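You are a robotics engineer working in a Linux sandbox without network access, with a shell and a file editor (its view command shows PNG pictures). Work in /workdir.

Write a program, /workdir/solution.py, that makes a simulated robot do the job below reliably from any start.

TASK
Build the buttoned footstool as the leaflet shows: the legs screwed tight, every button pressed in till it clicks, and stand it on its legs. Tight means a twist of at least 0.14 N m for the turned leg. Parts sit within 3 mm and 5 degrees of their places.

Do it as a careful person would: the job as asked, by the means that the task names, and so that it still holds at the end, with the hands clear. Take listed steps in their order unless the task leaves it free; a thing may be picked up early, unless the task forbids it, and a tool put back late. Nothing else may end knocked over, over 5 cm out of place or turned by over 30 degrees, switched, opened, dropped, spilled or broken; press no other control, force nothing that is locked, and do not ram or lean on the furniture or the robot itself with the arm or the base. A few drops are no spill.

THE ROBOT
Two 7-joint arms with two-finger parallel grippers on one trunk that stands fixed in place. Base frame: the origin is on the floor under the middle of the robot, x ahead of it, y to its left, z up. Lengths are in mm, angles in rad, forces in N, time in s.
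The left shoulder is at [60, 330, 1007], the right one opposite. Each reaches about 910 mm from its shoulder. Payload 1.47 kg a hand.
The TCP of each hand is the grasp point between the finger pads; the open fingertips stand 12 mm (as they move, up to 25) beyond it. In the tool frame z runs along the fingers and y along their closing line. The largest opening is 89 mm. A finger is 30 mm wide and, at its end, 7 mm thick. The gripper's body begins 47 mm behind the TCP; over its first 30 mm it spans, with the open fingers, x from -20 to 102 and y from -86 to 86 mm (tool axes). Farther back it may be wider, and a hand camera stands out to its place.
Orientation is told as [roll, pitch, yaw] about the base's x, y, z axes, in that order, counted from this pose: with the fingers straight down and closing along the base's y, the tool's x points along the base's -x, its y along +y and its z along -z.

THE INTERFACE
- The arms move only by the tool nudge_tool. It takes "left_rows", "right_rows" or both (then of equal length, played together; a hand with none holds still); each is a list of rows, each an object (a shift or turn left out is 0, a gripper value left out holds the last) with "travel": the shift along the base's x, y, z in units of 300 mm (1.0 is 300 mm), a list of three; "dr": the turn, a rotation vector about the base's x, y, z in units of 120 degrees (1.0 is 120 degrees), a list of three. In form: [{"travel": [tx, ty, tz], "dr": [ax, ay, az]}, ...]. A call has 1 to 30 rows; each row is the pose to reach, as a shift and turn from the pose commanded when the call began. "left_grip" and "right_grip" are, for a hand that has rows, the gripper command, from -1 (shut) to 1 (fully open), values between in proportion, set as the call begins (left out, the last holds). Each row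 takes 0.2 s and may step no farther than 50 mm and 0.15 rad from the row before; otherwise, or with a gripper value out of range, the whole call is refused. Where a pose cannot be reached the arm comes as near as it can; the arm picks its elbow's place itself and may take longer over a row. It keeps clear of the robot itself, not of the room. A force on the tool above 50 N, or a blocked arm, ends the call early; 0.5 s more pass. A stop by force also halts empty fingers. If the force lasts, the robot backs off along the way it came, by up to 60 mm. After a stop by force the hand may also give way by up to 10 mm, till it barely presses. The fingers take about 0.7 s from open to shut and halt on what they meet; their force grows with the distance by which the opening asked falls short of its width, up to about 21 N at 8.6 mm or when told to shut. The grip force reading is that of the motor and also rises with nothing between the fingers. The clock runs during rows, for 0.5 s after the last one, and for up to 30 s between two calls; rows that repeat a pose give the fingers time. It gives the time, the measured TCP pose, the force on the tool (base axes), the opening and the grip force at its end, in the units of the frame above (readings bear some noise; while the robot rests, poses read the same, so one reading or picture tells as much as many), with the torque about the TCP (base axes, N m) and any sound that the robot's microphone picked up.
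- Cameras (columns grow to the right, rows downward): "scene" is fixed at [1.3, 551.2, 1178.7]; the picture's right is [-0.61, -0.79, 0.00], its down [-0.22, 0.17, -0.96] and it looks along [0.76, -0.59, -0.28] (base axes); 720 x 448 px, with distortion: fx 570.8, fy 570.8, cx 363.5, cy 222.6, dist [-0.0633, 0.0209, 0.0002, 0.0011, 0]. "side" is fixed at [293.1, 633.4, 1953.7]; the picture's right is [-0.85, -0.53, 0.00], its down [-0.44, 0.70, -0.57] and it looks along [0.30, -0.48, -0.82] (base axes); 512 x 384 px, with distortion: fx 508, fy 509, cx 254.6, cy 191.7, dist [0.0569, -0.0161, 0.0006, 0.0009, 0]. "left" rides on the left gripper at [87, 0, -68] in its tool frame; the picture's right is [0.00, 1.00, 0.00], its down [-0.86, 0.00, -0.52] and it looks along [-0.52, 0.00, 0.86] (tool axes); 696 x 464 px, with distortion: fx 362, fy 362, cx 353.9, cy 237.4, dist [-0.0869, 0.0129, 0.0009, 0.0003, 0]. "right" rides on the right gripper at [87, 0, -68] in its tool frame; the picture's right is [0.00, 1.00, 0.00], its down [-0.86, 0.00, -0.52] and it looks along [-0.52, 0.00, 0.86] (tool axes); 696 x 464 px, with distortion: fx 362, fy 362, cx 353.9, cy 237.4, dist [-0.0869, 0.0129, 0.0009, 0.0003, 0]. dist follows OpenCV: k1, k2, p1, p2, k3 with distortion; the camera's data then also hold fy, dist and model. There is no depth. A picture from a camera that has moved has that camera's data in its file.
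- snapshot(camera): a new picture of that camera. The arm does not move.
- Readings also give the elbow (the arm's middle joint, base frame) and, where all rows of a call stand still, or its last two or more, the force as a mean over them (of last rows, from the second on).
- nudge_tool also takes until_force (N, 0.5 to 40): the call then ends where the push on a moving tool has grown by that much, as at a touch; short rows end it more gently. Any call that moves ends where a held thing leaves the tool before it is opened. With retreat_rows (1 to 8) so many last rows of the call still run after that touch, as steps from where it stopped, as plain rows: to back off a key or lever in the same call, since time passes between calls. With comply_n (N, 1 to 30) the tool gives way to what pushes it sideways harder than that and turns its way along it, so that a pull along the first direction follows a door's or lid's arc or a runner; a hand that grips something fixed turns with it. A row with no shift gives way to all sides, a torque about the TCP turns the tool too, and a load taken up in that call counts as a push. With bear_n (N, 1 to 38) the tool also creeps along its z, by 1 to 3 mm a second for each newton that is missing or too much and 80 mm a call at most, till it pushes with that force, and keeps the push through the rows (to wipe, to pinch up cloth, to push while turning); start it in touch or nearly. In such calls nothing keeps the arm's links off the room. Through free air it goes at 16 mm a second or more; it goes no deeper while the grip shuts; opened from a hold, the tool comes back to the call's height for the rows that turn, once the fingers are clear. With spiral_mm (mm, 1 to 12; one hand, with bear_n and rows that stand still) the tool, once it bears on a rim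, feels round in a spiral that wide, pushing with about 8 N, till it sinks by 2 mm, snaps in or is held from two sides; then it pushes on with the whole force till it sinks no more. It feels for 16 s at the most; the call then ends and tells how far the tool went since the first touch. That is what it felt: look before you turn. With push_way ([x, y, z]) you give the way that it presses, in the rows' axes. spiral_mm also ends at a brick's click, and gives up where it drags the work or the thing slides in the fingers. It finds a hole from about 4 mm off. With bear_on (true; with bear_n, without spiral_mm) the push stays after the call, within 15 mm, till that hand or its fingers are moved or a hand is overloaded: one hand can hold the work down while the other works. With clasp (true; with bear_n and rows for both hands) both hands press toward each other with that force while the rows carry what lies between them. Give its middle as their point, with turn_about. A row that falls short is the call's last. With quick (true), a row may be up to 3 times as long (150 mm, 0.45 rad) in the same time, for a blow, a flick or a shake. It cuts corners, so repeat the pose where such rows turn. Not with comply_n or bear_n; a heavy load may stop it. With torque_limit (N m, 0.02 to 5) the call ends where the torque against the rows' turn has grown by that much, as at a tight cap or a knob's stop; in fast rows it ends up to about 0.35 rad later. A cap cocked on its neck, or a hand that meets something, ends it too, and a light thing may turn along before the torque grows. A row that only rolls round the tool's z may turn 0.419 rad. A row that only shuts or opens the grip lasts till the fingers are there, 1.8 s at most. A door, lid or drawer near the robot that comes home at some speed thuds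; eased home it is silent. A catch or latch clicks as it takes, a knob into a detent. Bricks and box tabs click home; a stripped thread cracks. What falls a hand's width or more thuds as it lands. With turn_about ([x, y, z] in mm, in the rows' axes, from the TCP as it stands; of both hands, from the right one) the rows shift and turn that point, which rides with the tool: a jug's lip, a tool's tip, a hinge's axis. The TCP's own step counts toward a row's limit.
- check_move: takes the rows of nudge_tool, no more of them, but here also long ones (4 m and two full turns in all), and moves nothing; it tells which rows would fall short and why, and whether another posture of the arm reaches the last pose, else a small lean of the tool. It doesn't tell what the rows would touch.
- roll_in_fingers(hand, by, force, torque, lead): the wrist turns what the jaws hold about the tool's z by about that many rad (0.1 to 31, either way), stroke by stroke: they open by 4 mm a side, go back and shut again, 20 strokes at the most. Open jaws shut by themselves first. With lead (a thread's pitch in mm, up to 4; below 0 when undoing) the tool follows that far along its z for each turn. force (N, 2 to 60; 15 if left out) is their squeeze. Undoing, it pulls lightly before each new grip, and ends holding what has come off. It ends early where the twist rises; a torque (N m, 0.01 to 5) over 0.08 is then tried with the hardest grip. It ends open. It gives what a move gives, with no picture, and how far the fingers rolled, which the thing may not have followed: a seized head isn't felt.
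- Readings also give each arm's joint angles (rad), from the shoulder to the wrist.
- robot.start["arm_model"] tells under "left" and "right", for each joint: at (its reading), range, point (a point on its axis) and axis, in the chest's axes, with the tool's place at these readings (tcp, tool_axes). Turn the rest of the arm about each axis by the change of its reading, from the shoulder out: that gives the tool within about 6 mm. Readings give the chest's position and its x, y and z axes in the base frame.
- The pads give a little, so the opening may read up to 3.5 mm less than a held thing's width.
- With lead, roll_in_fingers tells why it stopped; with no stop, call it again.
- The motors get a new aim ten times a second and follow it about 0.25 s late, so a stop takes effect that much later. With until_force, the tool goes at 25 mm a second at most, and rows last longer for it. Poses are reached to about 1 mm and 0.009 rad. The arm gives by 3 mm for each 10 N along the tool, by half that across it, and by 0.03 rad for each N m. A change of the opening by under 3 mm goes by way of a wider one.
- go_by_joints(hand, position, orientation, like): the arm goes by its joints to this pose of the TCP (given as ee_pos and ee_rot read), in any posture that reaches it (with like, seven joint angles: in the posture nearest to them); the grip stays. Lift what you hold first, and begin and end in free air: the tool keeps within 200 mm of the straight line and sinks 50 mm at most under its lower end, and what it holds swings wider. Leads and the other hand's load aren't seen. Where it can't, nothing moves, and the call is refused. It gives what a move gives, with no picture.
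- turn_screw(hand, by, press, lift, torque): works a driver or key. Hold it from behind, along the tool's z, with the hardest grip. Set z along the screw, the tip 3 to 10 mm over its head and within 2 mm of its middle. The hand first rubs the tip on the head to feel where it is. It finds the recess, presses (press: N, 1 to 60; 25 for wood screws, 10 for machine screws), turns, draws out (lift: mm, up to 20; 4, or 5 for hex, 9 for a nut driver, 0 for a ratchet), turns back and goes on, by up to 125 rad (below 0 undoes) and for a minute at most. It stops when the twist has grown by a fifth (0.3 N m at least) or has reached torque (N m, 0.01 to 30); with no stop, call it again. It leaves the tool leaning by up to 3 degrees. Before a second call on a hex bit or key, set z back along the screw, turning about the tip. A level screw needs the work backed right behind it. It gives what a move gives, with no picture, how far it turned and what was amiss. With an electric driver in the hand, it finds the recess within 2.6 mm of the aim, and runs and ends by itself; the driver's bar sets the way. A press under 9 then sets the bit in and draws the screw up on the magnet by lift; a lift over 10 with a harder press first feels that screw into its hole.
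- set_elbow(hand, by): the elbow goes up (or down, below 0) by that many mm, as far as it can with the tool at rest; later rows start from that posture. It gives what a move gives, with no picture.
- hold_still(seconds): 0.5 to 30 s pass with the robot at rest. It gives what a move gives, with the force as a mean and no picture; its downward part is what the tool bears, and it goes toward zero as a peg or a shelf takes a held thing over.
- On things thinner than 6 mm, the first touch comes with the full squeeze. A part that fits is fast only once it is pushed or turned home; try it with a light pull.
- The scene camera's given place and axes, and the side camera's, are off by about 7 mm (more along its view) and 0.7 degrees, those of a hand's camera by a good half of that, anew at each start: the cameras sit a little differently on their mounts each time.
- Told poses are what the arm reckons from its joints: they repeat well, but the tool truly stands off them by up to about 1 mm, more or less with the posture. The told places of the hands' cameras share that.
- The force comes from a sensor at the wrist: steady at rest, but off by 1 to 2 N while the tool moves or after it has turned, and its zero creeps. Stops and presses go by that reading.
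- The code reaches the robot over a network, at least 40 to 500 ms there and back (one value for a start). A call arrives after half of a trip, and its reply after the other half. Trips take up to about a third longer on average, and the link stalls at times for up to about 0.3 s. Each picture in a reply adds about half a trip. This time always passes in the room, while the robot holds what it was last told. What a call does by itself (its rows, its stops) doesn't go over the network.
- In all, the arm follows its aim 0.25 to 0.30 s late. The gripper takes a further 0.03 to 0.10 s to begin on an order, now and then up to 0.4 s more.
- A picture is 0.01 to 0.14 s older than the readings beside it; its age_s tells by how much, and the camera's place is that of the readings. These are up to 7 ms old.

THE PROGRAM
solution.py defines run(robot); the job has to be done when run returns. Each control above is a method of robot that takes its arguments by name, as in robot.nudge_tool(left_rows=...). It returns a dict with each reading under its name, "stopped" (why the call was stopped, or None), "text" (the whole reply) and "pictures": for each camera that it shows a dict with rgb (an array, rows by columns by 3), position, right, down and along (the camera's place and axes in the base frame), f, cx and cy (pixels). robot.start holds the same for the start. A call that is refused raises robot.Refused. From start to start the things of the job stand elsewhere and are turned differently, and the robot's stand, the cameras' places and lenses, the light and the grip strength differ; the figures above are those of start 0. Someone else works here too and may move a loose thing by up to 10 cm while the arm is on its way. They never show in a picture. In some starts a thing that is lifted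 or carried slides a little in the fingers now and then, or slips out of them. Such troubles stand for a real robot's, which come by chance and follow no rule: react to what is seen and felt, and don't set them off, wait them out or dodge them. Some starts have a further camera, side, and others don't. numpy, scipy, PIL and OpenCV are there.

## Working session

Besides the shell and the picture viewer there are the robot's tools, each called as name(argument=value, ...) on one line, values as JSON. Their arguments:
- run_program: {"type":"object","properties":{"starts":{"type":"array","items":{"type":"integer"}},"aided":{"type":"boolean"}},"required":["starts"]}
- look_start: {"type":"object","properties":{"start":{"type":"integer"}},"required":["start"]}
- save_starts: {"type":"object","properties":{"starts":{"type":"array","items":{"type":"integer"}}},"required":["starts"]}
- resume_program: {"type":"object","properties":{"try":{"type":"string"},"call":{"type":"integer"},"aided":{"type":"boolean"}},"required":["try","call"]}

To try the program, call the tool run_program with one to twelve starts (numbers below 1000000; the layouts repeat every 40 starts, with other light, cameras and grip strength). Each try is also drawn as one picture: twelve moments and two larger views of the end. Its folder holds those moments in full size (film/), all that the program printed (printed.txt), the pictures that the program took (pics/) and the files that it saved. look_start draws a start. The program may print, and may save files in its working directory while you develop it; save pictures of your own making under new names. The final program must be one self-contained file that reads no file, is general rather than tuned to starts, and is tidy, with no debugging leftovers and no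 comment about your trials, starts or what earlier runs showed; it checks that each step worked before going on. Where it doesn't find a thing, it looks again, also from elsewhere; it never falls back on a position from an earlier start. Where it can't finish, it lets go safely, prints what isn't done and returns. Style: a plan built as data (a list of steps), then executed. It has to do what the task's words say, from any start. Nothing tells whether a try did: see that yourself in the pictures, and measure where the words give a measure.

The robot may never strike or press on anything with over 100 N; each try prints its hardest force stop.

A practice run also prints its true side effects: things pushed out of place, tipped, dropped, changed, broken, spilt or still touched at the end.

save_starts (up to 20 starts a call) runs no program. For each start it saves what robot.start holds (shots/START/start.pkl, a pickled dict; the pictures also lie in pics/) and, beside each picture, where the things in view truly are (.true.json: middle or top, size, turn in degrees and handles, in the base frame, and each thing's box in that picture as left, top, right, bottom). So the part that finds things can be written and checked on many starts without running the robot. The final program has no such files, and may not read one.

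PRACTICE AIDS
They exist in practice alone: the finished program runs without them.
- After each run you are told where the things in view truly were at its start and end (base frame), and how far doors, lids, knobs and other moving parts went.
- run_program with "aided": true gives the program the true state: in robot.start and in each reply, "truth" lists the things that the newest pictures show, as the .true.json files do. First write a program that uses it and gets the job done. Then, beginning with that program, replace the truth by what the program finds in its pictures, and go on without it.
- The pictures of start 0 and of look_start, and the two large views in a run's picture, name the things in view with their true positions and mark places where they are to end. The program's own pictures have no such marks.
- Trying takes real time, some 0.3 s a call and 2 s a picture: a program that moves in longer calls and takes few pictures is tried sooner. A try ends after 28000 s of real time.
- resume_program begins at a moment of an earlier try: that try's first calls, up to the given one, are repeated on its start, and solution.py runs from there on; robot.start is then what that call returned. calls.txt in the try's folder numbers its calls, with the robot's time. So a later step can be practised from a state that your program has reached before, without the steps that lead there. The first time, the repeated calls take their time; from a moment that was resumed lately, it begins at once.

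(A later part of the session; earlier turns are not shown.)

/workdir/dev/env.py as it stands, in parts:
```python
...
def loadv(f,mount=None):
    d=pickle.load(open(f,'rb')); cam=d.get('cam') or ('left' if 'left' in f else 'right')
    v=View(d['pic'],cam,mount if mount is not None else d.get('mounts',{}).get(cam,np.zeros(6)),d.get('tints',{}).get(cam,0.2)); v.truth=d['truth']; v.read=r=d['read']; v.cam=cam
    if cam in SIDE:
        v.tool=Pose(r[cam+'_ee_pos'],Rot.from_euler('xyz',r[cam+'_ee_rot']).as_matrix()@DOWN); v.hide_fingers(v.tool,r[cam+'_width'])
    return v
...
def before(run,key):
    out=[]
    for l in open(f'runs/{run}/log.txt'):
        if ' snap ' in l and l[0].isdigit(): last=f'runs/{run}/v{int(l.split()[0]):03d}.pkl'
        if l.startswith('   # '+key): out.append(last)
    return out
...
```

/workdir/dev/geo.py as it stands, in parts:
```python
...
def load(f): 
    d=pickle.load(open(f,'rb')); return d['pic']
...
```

run_program(starts=[80,81,82,83,84,85,86,87,88,89,90,91], aided=true)

```text
start 80: the program ran to its end; ended at 947 s after 488 calls; force stops 0; side effects: none; picture: runs/036_start80/film.png
truly, at the start (base frame, mm): footstool frame middle [742.0, 25.0, 789.0], turned -91.0 degrees; stool pad middle [755.0, 285.0, 799.0], turned -1.0 degrees; turned leg middle [658.0, -259.0, 824.0], turned -91.0 degrees; turned leg middle [659.0, -184.0, 824.0], turned -91.0 degrees; turned leg middle [743.0, -260.0, 824.0], turned -91.0 degrees; turned leg middle [744.0, -185.0, 824.0], turned -91.0 degrees; covered button middle [582.0, 194.0, 794.0], turned -91.0 degrees; covered button middle [581.0, 138.0, 794.0], turned -91.0 degrees; covered button middle [581.0, 82.0, 794.0], turned -91.0 degrees;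 covered button middle [580.0, 26.0, 794.0], turned -91.0 degrees; covered button middle [579.0, -30.0, 794.0], turned -91.0 degrees; covered button middle [578.0, -86.0, 794.0], turned -91.0 degrees; covered button middle [578.0, -142.0, 794.0], turned -91.0 degrees; grey job board middle [722.0, 25.0, 779.0], turned -91.0 degrees
truly, at the end (base frame, mm): footstool frame middle [714.0, -11.0, 879.0], turned 90.0 degrees; stool pad middle [715.0, -11.0, 903.0], turned -90.0 degrees; turned leg middle [777.0, -112.0, 821.0], turned -107.0 degrees; turned leg middle [653.0, -113.0, 821.0], turned 170.0 degrees; turned leg middle [776.0, 92.0, 821.0], turned -118.0 degrees; turned leg middle [652.0, 91.0, 821.0], turned 80.0 degrees; covered button middle [714.0, 65.0, 906.0], turned -77.0 degrees; covered button middle [714.0, -11.0, 906.0], turned -81.0 degrees; covered button middle [715.0, -87.0, 906.0], turned -88.0 degrees; covered button middle [757.0, 27.0, 906.0], turned -67.0 degrees; covered button middle [758.0, -49.0, 906.0], turned -85.0 degrees; covered button middle [671.0, 27.0, 906.0], turned -75.0 degrees; covered button middle [672.0, -49.0, 906.0], turned -83.0 degrees
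Trouble with 'screw the third leg tight': the leg did not come tight
The footstool is built and stands on its legs.

start 81: the program ran to its end; ended at 985 s after 519 calls; force stops 0; side effects: none; picture: runs/036_start81/film.png
truly, at the start (base frame, mm): footstool frame middle [742.0, 9.0, 789.0], turned -90.0 degrees; stool pad middle [751.0, 269.0, 799.0], turned 0.0 degrees; turned leg middle [663.0, -277.0, 824.0], turned -90.0 degrees; turned leg middle [663.0, -202.0, 824.0], turned -90.0 degrees; turned leg middle [748.0, -276.0, 824.0], turned -90.0 degrees; turned leg middle [748.0, -201.0, 824.0], turned -90.0 degrees; covered button middle [580.0, 175.0, 794.0], turned -90.0 degrees; covered button middle [580.0, 119.0, 794.0], turned -90.0 degrees; covered button middle [580.0, 63.0, 794.0], turned -90.0 degrees; covered button middle [580.0, 7.0, 794.0], turned -90.0 degrees; covered button middle [580.0, -49.0, 794.0], turned -90.0 degrees; covered button middle [581.0, -105.0, 794.0], turned -90.0 degrees; covered button middle [581.0, -161.0, 794.0], turned -90.0 degrees; grey job board middle [722.0, 9.0, 779.0], turned -90.0 degrees
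truly, at the end (base frame, mm): footstool frame middle [713.0, -27.0, 879.0], turned 90.0 degrees; stool pad middle [713.0, -28.0, 903.0], turned -90.0 degrees; turned leg middle [774.0, -129.0, 821.0], turned -108.0 degrees; turned leg middle [650.0, -129.0, 821.0], turned 167.0 degrees; turned leg middle [775.0, 75.0, 821.0], turned -124.0 degrees; turned leg middle [651.0, 75.0, 821.0], turned 75.0 degrees; covered button middle [713.0, 49.0, 906.0], turned -72.0 degrees; covered button middle [719.0, -38.0, 928.0], turned -123.0 degrees; covered button middle [581.0, 63.0, 794.0], turned -90.0 degrees; covered button middle [581.0, 7.0, 794.0], turned -90.0 degrees; covered button middle [581.0, -49.0, 794.0], turned -90.0 degrees; covered button middle [581.0, -105.0, 794.0], turned -90.0 degrees; covered button middle [581.0, -161.0, 794.0], turned -90.0 degrees; grey job board middle [722.0, 9.0, 779.0], turned -90.0 degrees
Trouble with 'press the middle button in': the button is not where it was
Trouble with 'press the middle button in': the button is not where it was
Trouble with 'press the middle button in': the button is not where it was
Trouble with 'press the middle button in': the button is not where it was
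Trouble with 'press the middle button in': the button is not where it was
Not done: press the middle button in; set the middle right button in; press the middle right button in; set the far left button in; press the far left button in; set the far right button in; press the far right button in; set the near left button in; press the near left button in; set the near right button in; press the near right button in; look the stool over

start 82: the program ran to its end; ended at 1067 s after 522 calls; force stops 0; side effects: none; picture: runs/036_start82/film.png
truly, at the start (base frame, mm): footstool frame middle [723.0, -15.0, 789.0], turned -89.0 degrees; stool pad middle [729.0, 245.0, 799.0], turned 1.0 degrees; turned leg middle [648.0, -302.0, 824.0], turned -89.0 degrees; turned leg middle [647.0, -227.0, 824.0], turned -89.0 degrees; turned leg middle [733.0, -300.0, 824.0], turned -89.0 degrees; turned leg middle [732.0, -225.0, 824.0], turned -89.0 degrees; covered button middle [559.0, 149.0, 794.0], turned -89.0 degrees; covered button middle [560.0, 93.0, 794.0], turned -89.0 degrees; covered button middle [561.0, 37.0, 794.0], turned -89.0 degrees; covered button middle [561.0, -19.0, 794.0], turned -89.0 degrees; covered button middle [562.0, -75.0, 794.0], turned -89.0 degrees; covered button middle [563.0, -131.0, 794.0], turned -89.0 degrees; covered button middle [564.0, -187.0, 794.0], turned -89.0 degrees
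truly, at the end (base frame, mm): footstool frame middle [695.0, -48.0, 879.0], turned 91.0 degrees; stool pad middle [694.0, -49.0, 903.0], turned -89.0 degrees; turned leg middle [760.0, -149.0, 821.0], turned -108.0 degrees; turned leg middle [636.0, -152.0, 821.0], turned 165.0 degrees; turned leg middle [755.0, 55.0, 821.0], turned -121.0 degrees; turned leg middle [631.0, 52.0, 821.0], turned 76.0 degrees; covered button middle [693.0, 28.0, 906.0], turned -75.0 degrees; covered button middle [695.0, -48.0, 906.0], turned -82.0 degrees; covered button middle [697.0, -124.0, 906.0], turned -90.0 degrees; covered button middle [737.0, -9.0, 906.0], turned -80.0 degrees; covered button middle [739.0, -85.0, 906.0], turned -84.0 degrees; covered button middle [651.0, -11.0, 906.0], turned -77.0 degrees; covered button middle [653.0, -87.0, 906.0], turned -82.0 degrees; grey job board middle [704.0, -16.0, 779.0], turned -89.0 degrees
Trouble with 'set the second leg in': stopped in row 1 (right hand): the held thing left the tool; the commanded pose is now the measured one
The footstool is built and stands on its legs.

start 83: the program ran to its end; ended at 972 s after 498 calls; force stops 0; side effects: none; picture: runs/036_start83/film.png
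truly, at the start (base frame, mm): footstool frame middle [737.0, -19.0, 789.0], turned -90.0 degrees; stool pad middle [746.0, 242.0, 799.0], turned 0.0 degrees; turned leg middle [659.0, -304.0, 824.0], turned -90.0 degrees; turned leg middle [659.0, -229.0, 824.0], turned -90.0 degrees; turned leg middle [744.0, -303.0, 824.0], turned -90.0 degrees; turned leg middle [744.0, -228.0, 824.0], turned -90.0 degrees; covered button middle [575.0, 148.0, 794.0], turned -90.0 degrees; covered button middle [575.0, 92.0, 794.0], turned -90.0 degrees; covered button middle [575.0, 36.0, 794.0], turned -90.0 degrees; covered button middle [576.0, -20.0, 794.0], turned -90.0 degrees; covered button middle [576.0, -76.0, 794.0], turned -90.0 degrees; covered button middle [576.0, -132.0, 794.0], turned -90.0 degrees; covered button middle [577.0, -188.0, 794.0], turned -90.0 degrees
truly, at the end (base frame, mm): footstool frame middle [710.0, -54.0, 879.0], turned 91.0 degrees; stool pad middle [709.0, -55.0, 903.0], turned -89.0 degrees; turned leg middle [774.0, -155.0, 821.0], turned -106.0 degrees; turned leg middle [650.0, -157.0, 821.0], turned 163.0 degrees; turned leg middle [771.0, 49.0, 821.0], turned -121.0 degrees; turned leg middle [647.0, 47.0, 821.0], turned 77.0 degrees; covered button middle [709.0, 22.0, 906.0], turned -74.0 degrees; covered button middle [710.0, -54.0, 906.0], turned -86.0 degrees; covered button middle [711.0, -130.0, 906.0], turned -90.0 degrees; covered button middle [753.0, -15.0, 906.0], turned -86.0 degrees; covered button middle [754.0, -91.0, 906.0], turned -115.0 degrees; covered button middle [667.0, -17.0, 906.0], turned -82.0 degrees; covered button middle [668.0, -93.0, 906.0], turned -88.0 degrees; grey job board middle [717.0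, -19.0, 779.0], turned -90.0 degrees
The footstool is built and stands on its legs.

start 84: the program ran to its end; ended at 880 s after 452 calls; force stops 0; side effects: none; picture: runs/036_start84/film.png
truly, at the start (base frame, mm): footstool frame middle [735.0, 29.0, 789.0], turned -90.0 degrees; stool pad middle [746.0, 289.0, 799.0], turned 0.0 degrees; turned leg middle [654.0, -255.0, 824.0], turned -90.0 degrees; turned leg middle [654.0, -180.0, 824.0], turned -90.0 degrees; turned leg middle [739.0, -256.0, 824.0], turned -90.0 degrees; turned leg middle [739.0, -181.0, 824.0], turned -90.0 degrees; covered button middle [574.0, 197.0, 794.0], turned -90.0 degrees; covered button middle [574.0, 141.0, 794.0], turned -90.0 degrees; covered button middle [574.0, 85.0, 794.0], turned -90.0 degrees; covered button middle [573.0, 29.0, 794.0], turned -90.0 degrees; covered button middle [573.0, -27.0, 794.0], turned -90.0 degrees; covered button middle [573.0, -83.0, 794.0], turned -90.0 degrees; covered button middle [573.0, -139.0, 794.0], turned -90.0 degrees; grey job board middle [715.0, 29.0, 779.0], turned -90.0 degrees
truly, at the end (base frame, mm): footstool frame middle [706.0, -9.0, 879.0], turned 91.0 degrees; stool pad middle [706.0, -8.0, 903.0], turned -89.0 degrees; turned leg middle [769.0, -110.0, 821.0], turned -107.0 degrees; turned leg middle [645.0, -111.0, 821.0], turned 169.0 degrees; turned leg middle [767.0, 94.0, 821.0], turned -121.0 degrees; turned leg middle [643.0, 93.0, 821.0], turned 79.0 degrees; covered button middle [705.0, 67.0, 906.0], turned -78.0 degrees; covered button middle [706.0, -9.0, 906.0], turned -82.0 degrees; covered button middle [707.0, -85.0, 906.0], turned -89.0 degrees; covered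 button middle [749.0, 30.0, 906.0], turned -81.0 degrees; covered button middle [750.0, -46.0, 906.0], turned -82.0 degrees; covered button middle [663.0, 29.0, 906.0], turned -78.0 degrees; covered button middle [664.0, -47.0, 906.0], turned -84.0 degrees
The footstool is built and stands on its legs.

start 85: the program ran to its end; ended at 862 s after 461 calls; force stops 0; side effects: none; picture: runs/036_start85/film.png
truly, at the start (base frame, mm): footstool frame middle [738.0, -13.0, 789.0], turned -87.0 degrees; stool pad middle [736.0, 247.0, 799.0], turned 3.0 degrees; turned leg middle [670.0, -301.0, 824.0], turned -87.0 degrees; turned leg middle [667.0, -226.0, 824.0], turned -87.0 degrees; turned leg middle [755.0, -297.0, 824.0], turned -87.0 degrees; turned leg middle [752.0, -222.0, 824.0], turned -87.0 degrees; covered button middle [569.0, 147.0, 794.0], turned -87.0 degrees; covered button middle [571.0, 91.0, 794.0], turned -87.0 degrees; covered button middle [574.0, 35.0, 794.0], turned -87.0 degrees; covered button middle [576.0, -21.0, 794.0], turned -87.0 degrees; covered button middle [579.0, -77.0, 794.0], turned -87.0 degrees; covered button middle [581.0, -133.0, 794.0], turned -87.0 degrees; covered button middle [584.0, -189.0, 794.0], turned -87.0 degrees; grey job board middle [718.0, -14.0, 779.0], turned -87.0 degrees
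truly, at the end (base frame, mm): footstool frame middle [709.0, -49.0, 879.0], turned 92.0 degrees; stool pad middle [708.0, -50.0, 903.0], turned -88.0 degrees; turned leg middle [774.0, -149.0, 821.0], turned -108.0 degrees; turned leg middle [650.0, -153.0, 821.0], turned 163.0 degrees; turned leg middle [768.0, 54.0, 821.0], turned -121.0 degrees; turned leg middle [644.0, 51.0, 821.0], turned 77.0 degrees; covered button middle [707.0, 27.0, 906.0], turned -77.0 degrees; covered button middle [709.0, -49.0, 906.0], turned -85.0 degrees; covered button middle [711.0, -125.0, 906.0], turned -89.0 degrees; covered button middle [751.0, -10.0, 906.0], turned -83.0 degrees; covered button middle [753.0, -86.0, 906.0], turned -89.0 degrees; covered button middle [665.0, -13.0, 906.0], turned -74.0 degrees; covered button middle [667.0, -89.0, 906.0], turned -81.0 degrees; grey job board middle [718.0, -14.0, 779.0], turned -87.0 degrees
The footstool is built and stands on its legs.

start 86: the program ran to its end; ended at 1032 s after 530 calls; force stops 0; side effects: none; picture: runs/036_start86/film.png
truly, at the start (base frame, mm): footstool frame middle [726.0, -16.0, 789.0], turned -92.0 degrees; stool pad middle [743.0, 243.0, 799.0], turned -2.0 degrees; turned leg middle [639.0, -299.0, 824.0], turned -92.0 degrees; turned leg middle [641.0, -224.0, 824.0], turned -92.0 degrees; turned leg middle [724.0, -301.0, 824.0], turned -92.0 degrees; turned leg middle [726.0, -226.0, 824.0], turned -92.0 degrees; covered button middle [569.0, 155.0, 794.0], turned -92.0 degrees; covered button middle [567.0, 99.0, 794.0], turned -92.0 degrees; covered button middle [566.0, 43.0, 794.0], turned -92.0 degrees; covered button middle [564.0, -13.0,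 794.0], turned -92.0 degrees; covered button middle [563.0, -69.0, 794.0], turned -92.0 degrees; covered button middle [561.0, -125.0, 794.0], turned -92.0 degrees; covered button middle [560.0, -181.0, 794.0], turned -92.0 degrees; grey job board middle [706.0, -16.0, 779.0], turned -92.0 degrees
truly, at the end (base frame, mm): footstool frame middle [696.0, -52.0, 879.0], turned 89.0 degrees; stool pad middle [697.0, -52.0, 903.0], turned -91.0 degrees; turned leg middle [757.0, -155.0, 821.0], turned -112.0 degrees; turned leg middle [633.0, -153.0, 821.0], turned 161.0 degrees; turned leg middle [759.0, 49.0, 821.0], turned -124.0 degrees; turned leg middle [635.0, 51.0, 821.0], turned 76.0 degrees; covered button middle [697.0, 24.0, 906.0], turned -76.0 degrees; covered button middle [696.0, -52.0, 906.0], turned -84.0 degrees; covered button middle [695.0, -128.0, 906.0], turned -89.0 degrees; covered button middle [740.0, -14.0, 906.0], turned -81.0 degrees; covered button middle [739.0, -90.0, 906.0], turned -88.0 degrees; covered button middle [654.0, -13.0, 906.0], turned -81.0 degrees; covered button middle [653.0, -89.0, 906.0], turned -86.0 degrees; grey job board middle [706.0, -16.0, 779.0], turned -92.0 degrees
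Trouble with 'screw the first leg tight': the leg did not come tight
Trouble with 'screw the second leg tight': the leg did not come tight
The footstool is built and stands on its legs.

start 87: the program ran to its end; ended at 926 s after 491 calls; force stops 0; side effects: none; picture: runs/036_start87/film.png
truly, at the start (base frame, mm): footstool frame middle [736.0, 17.0, 789.0], turned -91.0 degrees; stool pad middle [753.0, 276.0, 799.0], turned -1.0 degrees; turned leg middle [649.0, -266.0, 824.0], turned -91.0 degrees; turned leg middle [651.0, -191.0, 824.0], turned -91.0 degrees; turned leg middle [734.0, -268.0, 824.0], turned -91.0 degrees; turned leg middle [736.0, -193.0, 824.0], turned -91.0 degrees; covered button middle [579.0, 188.0, 794.0], turned -91.0 degrees; covered button middle [577.0, 132.0, 794.0], turned -91.0 degrees; covered button middle [576.0, 76.0, 794.0], turned -91.0 degrees; covered button middle [574.0, 20.0, 794.0], turned -91.0 degrees; covered button middle [573.0, -36.0, 794.0], turned -91.0 degrees; covered button middle [572.0, -92.0, 794.0], turned -91.0 degrees; covered button middle [570.0, -148.0, 794.0], turned -91.0 degrees
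truly, at the end (base frame, mm): footstool frame middle [706.0, -17.0, 879.0], turned 89.0 degrees; stool pad middle [706.0, -17.0, 903.0], turned -91.0 degrees; turned leg middle [766.0, -121.0, 821.0], turned -109.0 degrees; turned leg middle [642.0, -118.0, 821.0], turned 165.0 degrees; turned leg middle [771.0, 83.0, 821.0], turned -123.0 degrees; turned leg middle [647.0, 86.0, 821.0], turned 76.0 degrees; covered button middle [708.0, 59.0, 906.0], turned -77.0 degrees; covered button middle [706.0, -17.0, 906.0], turned -81.0 degrees; covered button middle [705.0, -93.0, 906.0], turned -87.0 degrees; covered button middle [750.0, 20.0, 906.0], turned -80.0 degrees; covered button middle [749.0, -56.0, 906.0], turned -87.0 degrees; covered button middle [664.0, 22.0, 906.0], turned -75.0 degrees; covered button middle [663.0, -54.0, 906.0], turned -83.0 degrees
The footstool is built and stands on its legs.

start 88: the program ran to its end; ended at 854 s after 453 calls; force stops 0; side effects: none; picture: runs/036_start88/film.png
truly, at the start (base frame, mm): footstool frame middle [728.0, 23.0, 789.0], turned -90.0 degrees; stool pad middle [739.0, 283.0, 799.0], turned 0.0 degrees; turned leg middle [647.0, -262.0, 824.0], turned -90.0 degrees; turned leg middle [648.0, -187.0, 824.0], turned -90.0 degrees; turned leg middle [732.0, -262.0, 824.0], turned -90.0 degrees; turned leg middle [733.0, -187.0, 824.0], turned -90.0 degrees; covered button middle [567.0, 190.0, 794.0], turned -90.0 degrees; covered button middle [567.0, 134.0, 794.0], turned -90.0 degrees; covered button middle [567.0, 78.0, 794.0], turned -90.0 degrees; covered button middle [567.0, 22.0, 794.0], turned -90.0 degrees; covered button middle [566.0, -34.0, 794.0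], turned -90.0 degrees; covered button middle [566.0, -90.0, 794.0], turned -90.0 degrees; covered button middle [566.0, -146.0, 794.0], turned -90.0 degrees; grey job board middle [708.0, 23.0, 779.0], turned -90.0 degrees
truly, at the end (base frame, mm): footstool frame middle [697.0, -13.0, 879.0], turned 89.0 degrees; stool pad middle [696.0, -12.0, 903.0], turned -91.0 degrees; turned leg middle [758.0, -116.0, 821.0], turned -105.0 degrees; turned leg middle [634.0, -115.0, 821.0], turned 167.0 degrees; turned leg middle [760.0, 88.0, 821.0], turned -122.0 degrees; turned leg middle [636.0, 89.0, 821.0], turned 79.0 degrees; covered button middle [698.0, 63.0, 906.0], turned -77.0 degrees; covered button middle [697.0, -13.0, 906.0], turned -82.0 degrees; covered button middle [696.0, -89.0, 906.0], turned -88.0 degrees; covered button middle [740.0, 24.0, 906.0], turned -80.0 degrees; covered button middle [739.0, -52.0, 906.0], turned -88.0 degrees; covered button middle [654.0, 25.0, 906.0], turned -76.0 degrees; covered button middle [653.0, -51.0, 906.0], turned -84.0 degrees
The footstool is built and stands on its legs.

start 89: the program ran to its end; ended at 987 s after 453 calls; force stops 0; side effects: none; picture: runs/036_start89/film.png
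truly, at the start (base frame, mm): footstool frame middle [730.0, 24.0, 789.0], turned -88.0 degrees; stool pad middle [731.0, 284.0, 799.0], turned 2.0 degrees; turned leg middle [660.0, -264.0, 824.0], turned -88.0 degrees; turned leg middle [658.0, -189.0, 824.0], turned -88.0 degrees; turned leg middle [745.0, -261.0, 824.0], turned -88.0 degrees; turned leg middle [743.0, -186.0, 824.0], turned -88.0 degrees; covered button middle [563.0, 185.0, 794.0], turned -88.0 degrees; covered button middle [565.0, 129.0, 794.0], turned -88.0 degrees; covered button middle [567.0, 73.0, 794.0], turned -88.0 degrees; covered button middle [569.0, 17.0, 794.0], turned -88.0 degrees; covered button middle [571.0, -39.0, 794.0], turned -88.0 degrees; covered button middle [573.0, -95.0, 794.0], turned -88.0 degrees; covered button middle [575.0, -151.0, 794.0], turned -88.0 degrees; grey job board middle [710.0, 23.0, 779.0], turned -88.0 degrees
truly, at the end (base frame, mm): footstool frame middle [702.0, -14.0, 879.0], turned 93.0 degrees; stool pad middle [702.0, -13.0, 903.0], turned -87.0 degrees; turned leg middle [768.0, -113.0, 821.0], turned -102.0 degrees; turned leg middle [644.0, -119.0, 821.0], turned 171.0 degrees; turned leg middle [759.0, 90.0, 821.0], turned -118.0 degrees; turned leg middle [635.0, 85.0, 821.0], turned 82.0 degrees; covered button middle [699.0, 62.0, 906.0], turned -78.0 degrees; covered button middle [702.0, -14.0, 906.0], turned -84.0 degrees; covered button middle [705.0, -90.0, 906.0], turned -89.0 degrees; covered button middle [743.0, 26.0, 906.0], turned -82.0 degrees; covered button middle [746.0, -50.0, 906.0], turned -86.0 degrees; covered button middle [657.0, 22.0, 906.0], turned -77.0 degrees; covered button middle [661.0,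 -54.0, 906.0], turned -83.0 degrees
The footstool is built and stands on its legs.

start 90: the program ran to its end; ended at 923 s after 477 calls; force stops 0; side effects: none; picture: runs/036_start90/film.png
truly, at the start (base frame, mm): footstool frame middle [743.0, -7.0, 789.0], turned -93.0 degrees; stool pad middle [767.0, 252.0, 799.0], turned -3.0 degrees; turned leg middle [648.0, -287.0, 824.0], turned -93.0 degrees; turned leg middle [652.0, -212.0, 824.0], turned -93.0 degrees; turned leg middle [733.0, -292.0, 824.0], turned -93.0 degrees; turned leg middle [737.0, -217.0, 824.0], turned -93.0 degrees; covered button middle [591.0, 169.0, 794.0], turned -93.0 degrees; covered button middle [588.0, 113.0, 794.0], turned -93.0 degrees; covered button middle [585.0, 57.0, 794.0], turned -93.0 degrees; covered button middle [582.0, 1.0, 794.0], turned -93.0 degrees; covered button middle [579.0, -55.0, 794.0], turned -93.0 degrees; covered button middle [575.0, -111.0, 794.0], turned -93.0 degrees; covered button middle [572.0, -167.0, 794.0], turned -93.0 degrees; grey job board middle [723.0, -6.0, 779.0], turned -93.0 degrees
truly, at the end (base frame, mm): footstool frame middle [712.0, -41.0, 879.0], turned 87.0 degrees; stool pad middle [712.0, -40.0, 903.0], turned -93.0 degrees; turned leg middle [769.0, -145.0, 821.0], turned -109.0 degrees; turned leg middle [645.0, -140.0, 821.0], turned 164.0 degrees; turned leg middle [778.0, 58.0, 821.0], turned -124.0 degrees; turned leg middle [654.0, 64.0, 821.0], turned 92.0 degrees; covered button middle [715.0, 35.0, 906.0], turned -78.0 degrees; covered button middle [712.0, -41.0, 906.0], turned -83.0 degrees; covered button middle [708.0, -117.0, 906.0], turned -91.0 degrees; covered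 button middle [756.0, -5.0, 906.0], turned -81.0 degrees; covered button middle [753.0, -81.0, 906.0], turned -89.0 degrees; covered button middle [671.0, -1.0, 906.0], turned -79.0 degrees; covered button middle [667.0, -77.0, 906.0], turned -81.0 degrees; grey job board middle [723.0, -6.0, 779.0], turned -93.0 degrees
The footstool is built and stands on its legs.

start 91: the program ran to its end; ended at 901 s after 457 calls; force stops 0; side effects: none; picture: runs/036_start91/film.png
truly, at the start (base frame, mm): footstool frame middle [731.0, 10.0, 789.0], turned -92.0 degrees; stool pad middle [751.0, 270.0, 799.0], turned -2.0 degrees; turned leg middle [640.0, -272.0, 824.0], turned -92.0 degrees; turned leg middle [643.0, -197.0, 824.0], turned -92.0 degrees; turned leg middle [725.0, -275.0, 824.0], turned -92.0 degrees; turned leg middle [728.0, -200.0, 824.0], turned -92.0 degrees; covered button middle [576.0, 183.0, 794.0], turned -92.0 degrees; covered button middle [574.0, 127.0, 794.0], turned -92.0 degrees; covered button middle [572.0, 72.0, 794.0], turned -92.0 degrees; covered button middle [570.0, 16.0, 794.0], turned -92.0 degrees; covered button middle [568.0, -40.0, 794.0], turned -92.0 degrees; covered button middle [565.0, -96.0, 794.0], turned -92.0 degrees; covered button middle [563.0, -152.0, 794.0], turned -92.0 degrees
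truly, at the end (base frame, mm): footstool frame middle [702.0, -23.0, 879.0], turned 88.0 degrees; stool pad middle [702.0, -23.0, 903.0], turned -91.0 degrees; turned leg middle [761.0, -127.0, 821.0], turned -107.0 degrees; turned leg middle [637.0, -123.0, 821.0], turned 165.0 degrees; turned leg middle [766.0, 77.0, 821.0], turned -124.0 degrees; turned leg middle [643.0, 80.0, 821.0], turned 75.0 degrees; covered button middle [704.0, 53.0, 906.0], turned -76.0 degrees; covered button middle [702.0, -23.0, 906.0], turned -83.0 degrees; covered button middle [700.0, -99.0, 906.0], turned -87.0 degrees; covered button middle [746.0, 14.0, 906.0], turned -78.0 degrees; covered button middle [744.0, -62.0, 906.0], turned -86.0 degrees; covered button middle [660.0, 16.0, 906.0], turned -78.0 degrees; covered button middle [658.0, -60.0, 906.0], turned -82.0 degrees; grey job board middle [711.0, 11.0, 779.0], turned -92.0 degrees
The footstool is built and stands on its legs.
```

```bash
cd /workdir; for r in runs/036_*; do echo == $r; grep -A1 " roll_ " $r/log.txt | grep '!' | sed -E 's/^ +! //' | cut -c1-150; done | awk '{k=$0; gsub(/[0-9.]+/,"#",k); if(!(k in s)||/==/){s[k]=1; print} else { n=split($0,a,/[^0-9.]+/); o="   ~"; for(i=1;i<=n;i++) o=o" "a[i]; print o, substr($0,1,30)}}'
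```

```text
== runs/036_start80
fingers rolled: 3.7 | strokes: 5 | stopped: the twist at the wrist rose to the torque asked for
   ~  3.054 3  fingers rolled: 3.054 | stroke
fingers rolled: 2.601 | strokes: 3 | stopped: it turns too hard, or the strokes slip, at about 0.23 N m
   ~  3.124 4  fingers rolled: 3.124 | stroke
   ~  3.037 4  fingers rolled: 3.037 | stroke
== runs/036_start81
   ~  2.81 3  fingers rolled: 2.81 | strokes
   ~  2.81 3  fingers rolled: 2.81 | strokes
   ~  2.653 3  fingers rolled: 2.653 | stroke
   ~  2.653 3  fingers rolled: 2.653 | stroke
== runs/036_start82
   ~  3.019 3  fingers rolled: 3.019 | stroke
   ~  2.67 3  fingers rolled: 2.67 | strokes
   ~  2.67 3  fingers rolled: 2.67 | strokes
   ~  2.67 3  fingers rolled: 2.67 | strokes
== runs/036_start83
   ~  2.81 3  fingers rolled: 2.81 | strokes
   ~  2.81 3  fingers rolled: 2.81 | strokes
   ~  2.653 3  fingers rolled: 2.653 | stroke
   ~  2.67 3  fingers rolled: 2.67 | strokes
== runs/036_start84
   ~  2.775 4  fingers rolled: 2.775 | stroke
   ~  2.635 3  fingers rolled: 2.635 | stroke
   ~  2.635 3  fingers rolled: 2.635 | stroke
   ~  2.74 3  fingers rolled: 2.74 | strokes
== runs/036_start85
   ~  3.002 3  fingers rolled: 3.002 | stroke
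   ~  2.81 4  fingers rolled: 2.81 | strokes
   ~  2.653 3  fingers rolled: 2.653 | stroke
   ~  2.653 3  fingers rolled: 2.653 | stroke
== runs/036_start86
   ~  2.601 3 0.24  fingers rolled: 2.601 | stroke
   ~  3.194 4  fingers rolled: 3.194 | stroke
   ~  3.875 4 0.23  fingers rolled: 3.875 | stroke
   ~  3.194 4  fingers rolled: 3.194 | stroke
   ~  2.653 4  fingers rolled: 2.653 | stroke
   ~  2.601 3  fingers rolled: 2.601 | stroke
== runs/036_start87
   ~  2.793 4  fingers rolled: 2.793 | stroke
   ~  2.67 3  fingers rolled: 2.67 | strokes
   ~  2.653 3  fingers rolled: 2.653 | stroke
   ~  2.653 3  fingers rolled: 2.653 | stroke
== runs/036_start88
   ~  2.81 4  fingers rolled: 2.81 | strokes
   ~  2.653 3  fingers rolled: 2.653 | stroke
   ~  2.653 3  fingers rolled: 2.653 | stroke
   ~  2.653 3  fingers rolled: 2.653 | stroke
== runs/036_start89
   ~  2.827 4  fingers rolled: 2.827 | stroke
   ~  2.67 3  fingers rolled: 2.67 | strokes
   ~  2.67 4  fingers rolled: 2.67 | strokes
   ~  2.67 3  fingers rolled: 2.67 | strokes
== runs/036_start90
   ~  2.793 4  fingers rolled: 2.793 | stroke
   ~  2.81 4  fingers rolled: 2.81 | strokes
   ~  2.653 3  fingers rolled: 2.653 | stroke
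   ~  3.037 4  fingers rolled: 3.037 | stroke
== runs/036_start91
   ~  2.81 4  fingers rolled: 2.81 | strokes
   ~  2.653 3  fingers rolled: 2.653 | stroke
   ~  2.653 3  fingers rolled: 2.653 | stroke
   ~  2.653 3  fingers rolled: 2.653 | stroke
```

```bash
cd /workdir && f(){ sed -E 's/ T \[[^]]*\]//; s/ q \[.*//' | cut -c1-170; }; awk '/STEP 15/{p=1} /TROUBLE/{if(p) exit} p' runs/036_start81/log.txt | f | head -50
```

```text
   # === STEP 15 set the middle button in call 352 t 717.8 cpu 15
353 go_by R t 719.2 [565.1, 118.7, 994.2] F [-0.1, 0.3, -0.2] w 38.0 g 0.1
354 nudge R t 720.9 [574.4, 118.2, 860.7] F [-0.1, 0.3, -0.1] w 38.0 g 0.1
355 snap right
      TRUE stool pad (712.0, -27.0, 903.0) -90.0 0 [885.0, 921.0]
      TRUE covered button (713.0, 49.0, 906.0) -72.0 0 [881.0, 931.0]
   # head [1.39 0.41 0.01] 1.0
356 nudge R t 722.5 [575.9, 119.2, 829.7] F [0.0, 0.2, 0.0] w 38.0 g 0.0
357 nudge R t 724.0 [576.0, 119.3, 829.7] F [0.0, 0.2, 0.0] w 22.9 g 27.6
358 nudge R t 726.7 [575.5, 118.9, 1004.1] F [0.0, 0.2, -0.6] w 22.9 g 28.0
359 nudge R t 728.9 [707.1, -28.1, 999.6] F [-0.2, 0.2, -0.1] w 21.6 g 27.9
360 snap right
      TRUE covered button (710.0, -19.0, 968.0) -78.0 27 [940.0, 996.0]
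   # stem score 0.17
   # tip [0. 0. 0.]
   # stem score 0.17
   # eyelet [-0.39  0.04  0.  ]
361 nudge R t 730.0 [707.0, -27.8, 986.9] F [-0.1, 0.2, 0.2] w 21.6 g 27.6
362 nudge R t 732.5 [707.3, -27.4, 974.8] F [0.2, -0.1, 0.9] w 21.6 g 28.6
      ! stopped in row 8 (right hand): touch
   # peck [0. 0. 0.] [ 0.57  0.15 -6.8 ]
363 nudge R t 734.0 [707.5, -27.5, 974.6] F [0.5, -0.2, 0.9] w 21.6 g 27.9
      ! stopped in row 4 (right hand): touch
   # in [ 0.93  0.23 -6.99]
364 nudge R t 735.3 [707.3, -27.6, 974.4] F [0.0, -0.1, 0.0] w 34.0 g 0.1
365 nudge R t 736.9 [706.6, -27.2, 1003.9] F [0.1, -0.2, -0.1] w 34.0 g 0.1
   # === STEP 16 press the middle button in call 365 t 736.9 cpu 15
366 nudge R t 738.1 [717.7, -26.5, 967.2] F [0.1, -0.1, 0.4] w 0.0 g 22.1
367 nudge R t 741.9 [717.8, -26.1, 957.4] F [0.1, 0.0, 0.5] w 0.0 g 22.4
      ! stopped in row 14 (right hand): touch
   # pressed [-0.42  0.15 -0.57] 0
368 nudge R t 743.1 [718.0, -26.0, 1008.6] F [-0.1, -0.1, 0.2] w 38.0 g 0.0
369 go_by R t 746.2 [692.5, -30.8, 1053.4] F [0.1, 0.3, -0.6] w 38.0 g 0.0
370 go_by R t 748.6 [661.2, -51.2, 1089.4] F [-0.1, 0.5, -1.2] w 38.0 g 0.0
371 snap right
      TRUE covered button (716.0, -30.0, 928.0) -118.0 76 [909.0, 947.0]
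   # loose [ 2.17 -4.45  0.  ] 0.4
   # loose [-0.22 -0.03  0.1 ] 1.0
372 go_by R t 750.5 [609.3, -35.2, 1129.1] F [0.1, 0.6, -1.2] w 38.0 g 0.1
373 snap right
   # loose [ 2.12 -3.88  0.1 ] 0.33
   # loose [ 0.01 -0.06  0.05] 1.0
374 go_by R t 752.9 [663.9, -75.9, 1111.5] F [0.4, 0.7, -1.1] w 38.0 g 0.0
375 snap right
   # loose [ 2.29 -4.05 -0.04] 0.41
   # loose [-0.02  0.12  0.09] 1.0
```

```bash
cd /workdir && sed -n '/^def find_stem_tip/,$p' src/d_find.py; sed -n '/^def find_held_leg/,/^def /p' src/d_find.py; cat src/c_view.py | sed -n 5,212p
```

```text
def find_stem_tip(view, tip):
    """Where the pointed tip of a held button's stem is, on the level of its expected place."""
    side = unit(np.cross(tip - view.origin, Z))
    grid = tip + np.arange(-14, 14, 0.25)[None, :, None] * side + np.arange(-12, 16, 0.25)[:, None, None] * Z
    patch = cv2.GaussianBlur(view.sample(view.log, grid), (0, 0), 1)
    odd = contrast(patch - np.median(patch, axis=1, keepdims=True))
    odd = np.minimum(odd, np.percentile(odd, 95)).astype(np.float32)
    up, out = np.mgrid[-20:36, -18:19] / 4
    shape = np.clip(0.5 + 4 * (np.minimum(2.1, 0.3 + 0.45 * up) - np.abs(out)), 0, 1).astype(np.float32)
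    score = cv2.matchTemplate(odd, shape, cv2.TM_CCOEFF_NORMED)
    row, col = np.unravel_index(score.argmax(), score.shape)
    log('stem score', float(score.max()))
    return view.on_plane(view.project(grid[[row + 20], col + 18]), tip)[0] if score.max() > 0.6 else tip


def find_pad(views, last, floor):
    """The pad's pose, at any slope, from the first view that shows its eyelets or the buttons in them; or None."""
    planes = [last.axes] + [turn(turn(Z, way) @ X, slope) for slope in range(0, 70, 11)
                            for way in np.linspace(0, 360, 1 + slope // 2, endpoint=False)]
    for view in views:
        pixels = view.cloth_gaps()

        def miss(pose):
            return np.minimum(cKDTree(pixels).query(view.project(pose.world(HOLES)))[0], 4).sum()

        patterns = [pattern for pattern in (find_pattern(view, pixels, plane) for plane in planes)
                    if pattern and pattern.at[2] > floor and view.sample(view.cloth(), pattern.world([SOCKETS])).sum() >= 2]
        poses = [fit_marks(view, pattern, EYELETS, search=8, free=True, least=6) or pattern
                 for pattern in sorted(patterns, key=miss)[:4]]
        if poses:
            return same_way(min(poses, key=miss), last)
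    return None


def find_stool(view, last, pad):
    """The upright stool's pose from its dark rim, where the pad hides its holes. Small shifts do not show this way."""
    view.hide(pad.world(PAD_CORNERS * 1.03))
    wood = np.where(view.hidden, 0, 2 * view.dark_wood() - 1).astype(np.float32)
    rings = [slab(HALF_LENGTH + out, HALF_WIDTH + out, -THICKNESS, 0)[:, 3::6] for out in (-14, -4, 5)]
    shifts = np.mgrid[-45:46:3, -45:46:3, 0:1].reshape(3, -1).T
    guesses = []
    for angle in range(-12, 13, 2):
        pose = last.swung(last.at, Z, angle)
        inner, outer, beside = ([view.sample(wood, pose.world(ring) + shifts[:, None]) for ring in pair] for pair in rings)
        score = (inner[0] + outer[0] - np.minimum(*beside)).mean(1) - (np.linalg.norm(shifts, axis=1) + abs(angle)) / 1000
        guesses.append((score.max(), pose + shifts[score.argmax()]))
    pose, share = STOOL.fit([view], max(guesses, key=lambda guess: guess[0])[1], [2 * X, 2 * Y], [0.02 * Z])
    log('stool', pose.at - last.at, np.degrees(last.turn_to(pose)[2]), share)
    return pose if share > 0.6 and flat_distance(pose.world(HOLES), last.world(HOLES)).max() > 3 else last


def find_held_leg(side, own, last, tool):
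    """The pose of a held leg, which may have slid or swung in the fingers, from a side view and the hand's own."""
    swing = dict(shift=3 * tool.axes.T[::2], tilt=0.08 * tool.axes[:, 1], pivot=FOOT * Z)
    fits = [LEG.fit([side], last.swung(last.world(FOOT * Z), tool.axes[:, 1], tilt) + -slide * Z, reach=7, **swing)
            for slide in (0, 9, -9, 18, 27) for tilt in (0, 10, -10, 20, -20, 30, -30)]
    fits = [LEG.fit([side, own], leg, (tool.axes * [3, 1, 3]).T, (tool.axes * [0.01, 0.08, 0.01]).T, FOOT * Z)
            for leg, _ in sorted(fits, key=lambda fit: -fit[1])[:3]]
    leg, share = LEG.fit([side], max(fits, key=lambda fit: fit[1])[0], reach=6, **swing)
    log('in hand', last.local(leg.world(-STUD * Z)) + STUD * Z, leg.axes[:, 2], share)
    return leg if share > 0.5 else last


def find_buttons(views, board):
    level = change.mean(-1)
    return np.hypot(level, 2.75 * np.linalg.norm(change - level[..., None], axis=-1))


class View:
    """One picture from a hand, corrected for the lens, the colour cast and how the camera sits on its mount."""

    def __init__(self, picture, hand, mount, tint):
        self.picture, self.hand, self.tint = picture, hand, tint
        self.focal = np.array([picture["f"], picture.get("fy", picture["f"])])
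        self.middle = np.array([picture["cx"], picture["cy"]])
        lens = np.array([[self.focal[0], 0, self.middle[0]], [0, self.focal[1], self.middle[1]], [0, 0, 1]])
        raw = np.asarray(picture["rgb"], np.float32)
        maps = cv2.initUndistortRectifyMap(lens, np.array(picture.get("dist", np.zeros(5)), float), None, lens,
                                           raw.shape[1::-1], cv2.CV_32FC1)
        self.rgb = cv2.remap(raw, *maps, cv2.INTER_LINEAR, borderMode=cv2.BORDER_REPLICATE)
        self.log = np.log(self.rgb + 8)
        self.hidden = np.zeros(raw.shape[:2], np.uint8)
        self.remount(mount)

    def remount(self, mount):
        axes = np.array([self.picture[k] for k in ("right", "down", "along")], float).T
        self.origin = np.array(self.picture["position"], float) + axes @ mount[:3]
        self.axes = axes @ Rot.from_rotvec(mount[3:]).as_matrix()

    def project(self, points):
        local = (np.asarray(points, float) - self.origin) @ self.axes
        return np.clip(local[..., :2] / np.maximum(local[..., 2:], 1e-3), -8, 8) * self.focal + self.middle

    def rays(self, pixels):
        return np.c_[(pixels - self.middle) / self.focal, np.ones(len(pixels))] @ self.axes.T

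    def on_plane(self, pixels, point, normal=(0, 0, 1)):
        rays = self.rays(pixels)
        return self.origin + rays * (np.dot(point - self.origin, normal) / (rays @ normal))[:, None]

    def shows(self, points, margin=3):
        uv = self.project(points)
        return np.all((uv > margin) & (uv < np.array(self.rgb.shape[1::-1]) - 1 - margin), axis=-1)

    def hide(self, corners):
        """Marks the part of the picture that a convex thing covers."""
        cv2.fillConvexPoly(self.hidden, cv2.convexHull(np.round(self.project(corners)).astype(np.int32)), 1)

    def hide_fingers(self, tool, width):
        tip = tip_length(width)
        for side in (1, -1):
            self.hide(tool.world([[x, side * (width / 2 + y), z] for x in (-16.5, 16.5)
                                  for y, z in ((-0.5, tip + 1.5), (10, tip + 1.5), (-0.5, tip - 38), (22, tip - 38))]))
            self.hide(tool.world([[x, side * (width / 2 + y), z] for x in (-16.5, 16.5)
                                  for y, z in ((0, tip - 36), (22, tip - 36), (-12, -47), (50, -47))]))

    def clear(self, pixels):
        """Which pixels lie inside the picture and are not hidden."""
        inside = np.clip(pixels, 4, np.array(self.hidden.shape[::-1]) - 5)
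        spot = inside.astype(int)
        return np.all(inside == pixels, axis=-1) & (self.hidden[spot[..., 1], spot[..., 0]] == 0)

    def edges(self, pixels, normals, limit):
        """Offset along each normal to the best colour edge, and how distinct it is."""
        steps = np.arange(-np.ceil(limit) - 3, np.ceil(limit) + 3.1, 0.25)
        uv = (pixels[:, None] + steps[None, :, None] * normals[:, None]).astype(np.float32)
        strip = cv2.remap(self.log, uv[..., 0], uv[..., 1], cv2.INTER_LINEAR, borderMode=cv2.BORDER_REPLICATE)
        change = gaussian_filter1d(gaussian_filter1d(strip, 0.7, axis=0), 4, axis=1, order=1) * 4
        power = contrast(change)
        best = (power * np.clip(1 - 0.5 * (steps / limit) ** 2, 0, 1)).argmax(1)
        return steps[best], np.clip(power[np.arange(len(best)), best] / 0.12, 0, 1) ** 2

    def sample(self, image, points):
        uv = self.project(points).astype(np.float32)
        return cv2.remap(image, uv[..., 0], uv[..., 1], cv2.INTER_LINEAR, borderMode=cv2.BORDER_REPLICATE)

    def redness(self):
        """How much redder than the frame's pale wood each pixel is."""
        return cv2.GaussianBlur(self.log[..., 0] - self.log[..., 1], (0, 0), 1.2) - self.tint

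    def dark_wood(self):
        return (self.redness() > 0.08).astype(np.float32)

    def cloth(self):
        return (self.redness() < -0.28).astype(np.uint8)

    def bores(self):
        """Pixels of the small dark dots that are not on cloth."""
        grey = cv2.GaussianBlur(self.rgb.max(2), (0, 0), 0.8) + 8
        around = cv2.morphologyEx(grey, cv2.MORPH_CLOSE, cv2.getStructuringElement(cv2.MORPH_ELLIPSE, (25, 25)))
        dark = grey < 0.62 * np.minimum(around, cv2.medianBlur(self.rgb.astype(np.uint8), 31).max(2) + 8.0)
        _, _, stats, centres = cv2.connectedComponentsWithStats(dark * (1 - cv2.medianBlur(self.cloth(), 31)))
        w, h, area = stats[1:, 2:].T
        return centres[1:][(area >= 5) & (area > 0.5 * w * h) & (np.maximum(w, h) < np.minimum(26, 2.6 * np.minimum(w, h)))]

    def cloth_gaps(self):
        """Pixels of the round things that cloth surrounds: eyelets and button heads."""
        _, _, stats, centres = cv2.connectedComponentsWithStats(1 - cv2.medianBlur(self.cloth(), 3))
        w, h, area = stats[1:, 2:].T
        return centres[1:][(area >= 40) & (area > 0.55 * w * h) & (np.maximum(w, h) < np.minimum(80, 2 * np.minimum(w, h)))]

    def disc(self, point, axes, radius, search):
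        """Pixel of the round mark near a point on a surface, or None."""
        step = radius / 8
        reach = int((1.6 * radius + search) / step) + 1
        line = np.arange(-reach, reach + 1) * step
        grid = point + line[None, :, None] * axes[:, 0] + line[:, None, None] * axes[:, 1]
        patch = self.sample(self.log, grid)
        odd = np.clip((contrast(patch - np.median(patch, axis=(0, 1))) - 0.15) / 0.4, 0, 1).astype(np.float32)
        r = np.hypot(*np.mgrid[-13:14, -13:14])
        inner = np.clip(8.5 - r, 0, 1)
        outer = np.clip(13.5 - r, 0, 1) - inner
        score = cv2.matchTemplate(odd, (inner / inner.sum() - outer / outer.sum()).astype(np.float32), cv2.TM_CCORR)
        row, col = np.unravel_index(score.argmax(), score.shape)
        if score[row, col] < 0.5:
            return None
        weight = odd[row:row + 27, col:col + 27] * np.clip(12.5 - r, 0, 1)
        if odd[row:row + 27, col:col + 27][(r > 12) & (r < 13.5)].mean() > 0.12:
            return None
        centre = (grid[row:row + 27, col:col + 27] * weight[..., None]).sum((0, 1)) / weight.sum()
        rim = centre + 1.4 * radius * np.r_[axes.T[:2], -axes.T[:2]]
        return self.project(centre) if self.clear(self.project(rim)).all() else None


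class Solid:
    """A part's shape: stacks of rings, of which each two neighbours span a convex piece."""

    def __init__(self, *stacks):
        self.stacks = stacks
        self.pieces = [np.vstack(pair) for stack in stacks for pair in zip(stack, stack[1:])]
        self.surface = np.vstack([np.linspace(a, b, 2 + int(np.linalg.norm(a[0] - b[0]) / 1.5)).reshape(-1, 3)
                                  for stack in stacks for a, b in zip(stack, stack[1:])])

    def outline(self, view, pose):
        """Pixels along the silhouette, their outward normals and the surface points behind them."""
        pieces = [view.project(pose.world(piece)) for piece in self.pieces]
        corner = np.vstack(pieces).min(0) - 2
        size = np.vstack(pieces).max(0) + 2 - corner
        zoom = min(6, 2000 / size.max())
        mask = np.zeros((size[::-1] * zoom).astype(int), np.uint8)
        for piece in pieces:
            cv2.fillConvexPoly(mask, cv2.convexHull(np.round((piece - corner) * zoom * 16).astype(np.int32)), 1, shift=4)
        line = max(cv2.findContours(mask, cv2.RETR_EXTERNAL, cv2.CHAIN_APPROX_NONE)[0], key=len)[:, 0]
        line = gaussian_filter1d(line / zoom + corner, 4, axis=0, mode="wrap")
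        along = (np.roll(line, -4, 0) - np.roll(line, 4, 0))[::int(2 * zoom) + 1]
        pixels = line[::int(2 * zoom) + 1]
        normals = np.c_[-along[:, 1], along[:, 0]] / (np.linalg.norm(along, axis=1)[:, None] + 1e-9)
        surface = pose.world(self.surface)
        return pixels, normals, surface[cKDTree(view.project(surface)).query(pixels)[1]]

    def fit(self, views, pose, shift, tilt=(), pivot=(0, 0, 0), reach=4.0):
        """Moves the part onto the edges in the views.

        shift and tilt list the ways in which it may move and turn about the pivot, each as long as is likely.
        Returns its pose and the share of the outline that lies on an edge.
        """
        shift, tilt = np.reshape(shift, (-1, 3)), np.reshape(tilt, (-1, 3))
        amounts = np.zeros(len(shift) + len(tilt))
        share = 0.0

        def placed():
            axes = Rot.from_rotvec(amounts[len(shift):] @ tilt).as_matrix() @ pose.axes
            return Pose(pose.world(pivot) + amounts[:len(shift)] @ shift - axes @ pivot, axes)

        for span in reach * np.array([1, 1, 0.7, 0.5, 0.3, 0.2, 0.2]):
            now = placed()
            centre = now.world(pivot)
            slopes, offsets, weights, limits = [], [], [], []
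            for view in views:
                if not view.shows(centre, -150):
                    continue
                pixels, normals, points = self.outline(view, now)
                seen = view.clear(pixels)
                if seen.sum() < 8:
                    continue
                pixels, normals, points = pixels[seen], normals[seen], points[seen]
                limit = max(2.5, span * view.focal[0] / np.linalg.norm(centre - view.origin))
                offset, weight = view.edges(pixels, normals, limit)
                motions = list(shift) + [np.cross(way, points - centre) for way in tilt]
                here = view.project(points)
                slopes.append(np.array([((view.project(points + 0.01 * m) - here) * normals).sum(1) * 100
                                        for m in motions]).T)
                offsets.append(offset)
                weights.append(weight)
                limits.append(np.full(len(offset), limit))
            if not slopes:
                return pose, 0.0
            slope, offset, weight, limit = map(np.concatenate, (slopes, offsets, weights, limits))
            change = np.zeros(len(amounts))
            for width in (1, 0.5, 0.3, 0.3):
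                trust = 0.15 * weight / (1 + ((offset - slope @ change) / (width * limit)) ** 2)
                change = np.linalg.solve((slope.T * trust) @ slope + np.eye(len(amounts)),
                                         (slope.T * trust) @ offset - amounts)
            amounts += change
            share = np.mean((np.abs(offset - slope @ change) < 1.5) & (weight > 0.3))
        return placed(), share


def turned(profile):
    """The rings of a round part, from (height, radius) pairs."""
    angles = np.linspace(0, 2 * np.pi, 72, endpoint=False)
    return np.array([np.c_[radius * np.cos(angles), radius * np.sin(angles), np.full(72, height)]
                     for height, radius in profile])


def slab(half_length, half_width, *heights):
    """The rings of a box."""
    corners = np.array([[1, 1, 0], [-1, 1, 0], [-1, -1, 0], [1, -1, 0], [1, 1, 0]]) * [half_length, half_width, 0]
    ring = np.vstack([np.linspace(a, b, 60) for a, b in zip(corners, corners[1:])])
    return np.array([ring + height * Z for height in heights])
```

```bash
cd /workdir && cat > dev/t26.py <<'E'
exec(open('/workdir/dev/env.py').read())
import re
rows=[]
for run in sorted(glob.glob('runs/0[23]*')+glob.glob('runs/017*')):
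    run=run[5:]
    try: fs=before(run,'tip')
    except Exception: continue
    for f in fs:
        d=pickle.load(open(f,'rb'))
        b=[t for t in d['truth'] if 'button' in t['name'] and t['centre'][2]>935]
        rows.append((b[0]['tilt'] if b else -1,f,d['read']['right_width']))
rows.sort(reverse=True); print(len(rows)); print(*rows[:16],sep='\n'); print(np.bincount([r[0]+1 for r in rows]))
pickle.dump(rows,open('dev/tips.pkl','wb'))
ims=[loadv(r[1]).rgb[120:464,200:520,::-1] for r in rows[:7]+[rows[100]]]
cv2.imwrite('my/tips.png',np.vstack([np.hstack(ims[:4]),np.hstack(ims[4:])]))
E
python3 dev/t26.py
```

```text
268
(27, 'runs/036_start81/v360.pkl', 21.6)
(12, 'runs/027_start52/v401.pkl', 21.9)
(12, 'runs/017_start3/v339.pkl', 22.0)
(10, 'runs/036_start83/v454.pkl', 22.0)
(10, 'runs/036_start83/v450.pkl', 22.0)
(10, 'runs/036_start83/v446.pkl', 22.0)
(10, 'runs/027_start50/v405.pkl', 22.0)
(9, 'runs/027_start52/v333.pkl', 21.9)
(9, 'runs/027_start47/v410.pkl', 22.0)
(9, 'runs/027_start47/v406.pkl', 22.0)
(9, 'runs/027_start47/v402.pkl', 22.0)
(9, 'runs/027_start43/v391.pkl', 22.3)
(9, 'runs/020_start9/v278.pkl', 21.9)
(8, 'runs/036_start85/v401.pkl', 21.8)
(8, 'runs/036_start85/v397.pkl', 21.8)
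(8, 'runs/027_start52/v417.pkl', 21.9)
[  0   2  30  79 100  23  12   3   1   5   6   4   0   2   0   0   0   0   0   0   0   0   0   0   0   0   0   0   1][ WARN:0@1.806] global loadsave.cpp:1063 imwrite_ Unsupported depth image for selected encoder is fallbacked to CV_8U.
```

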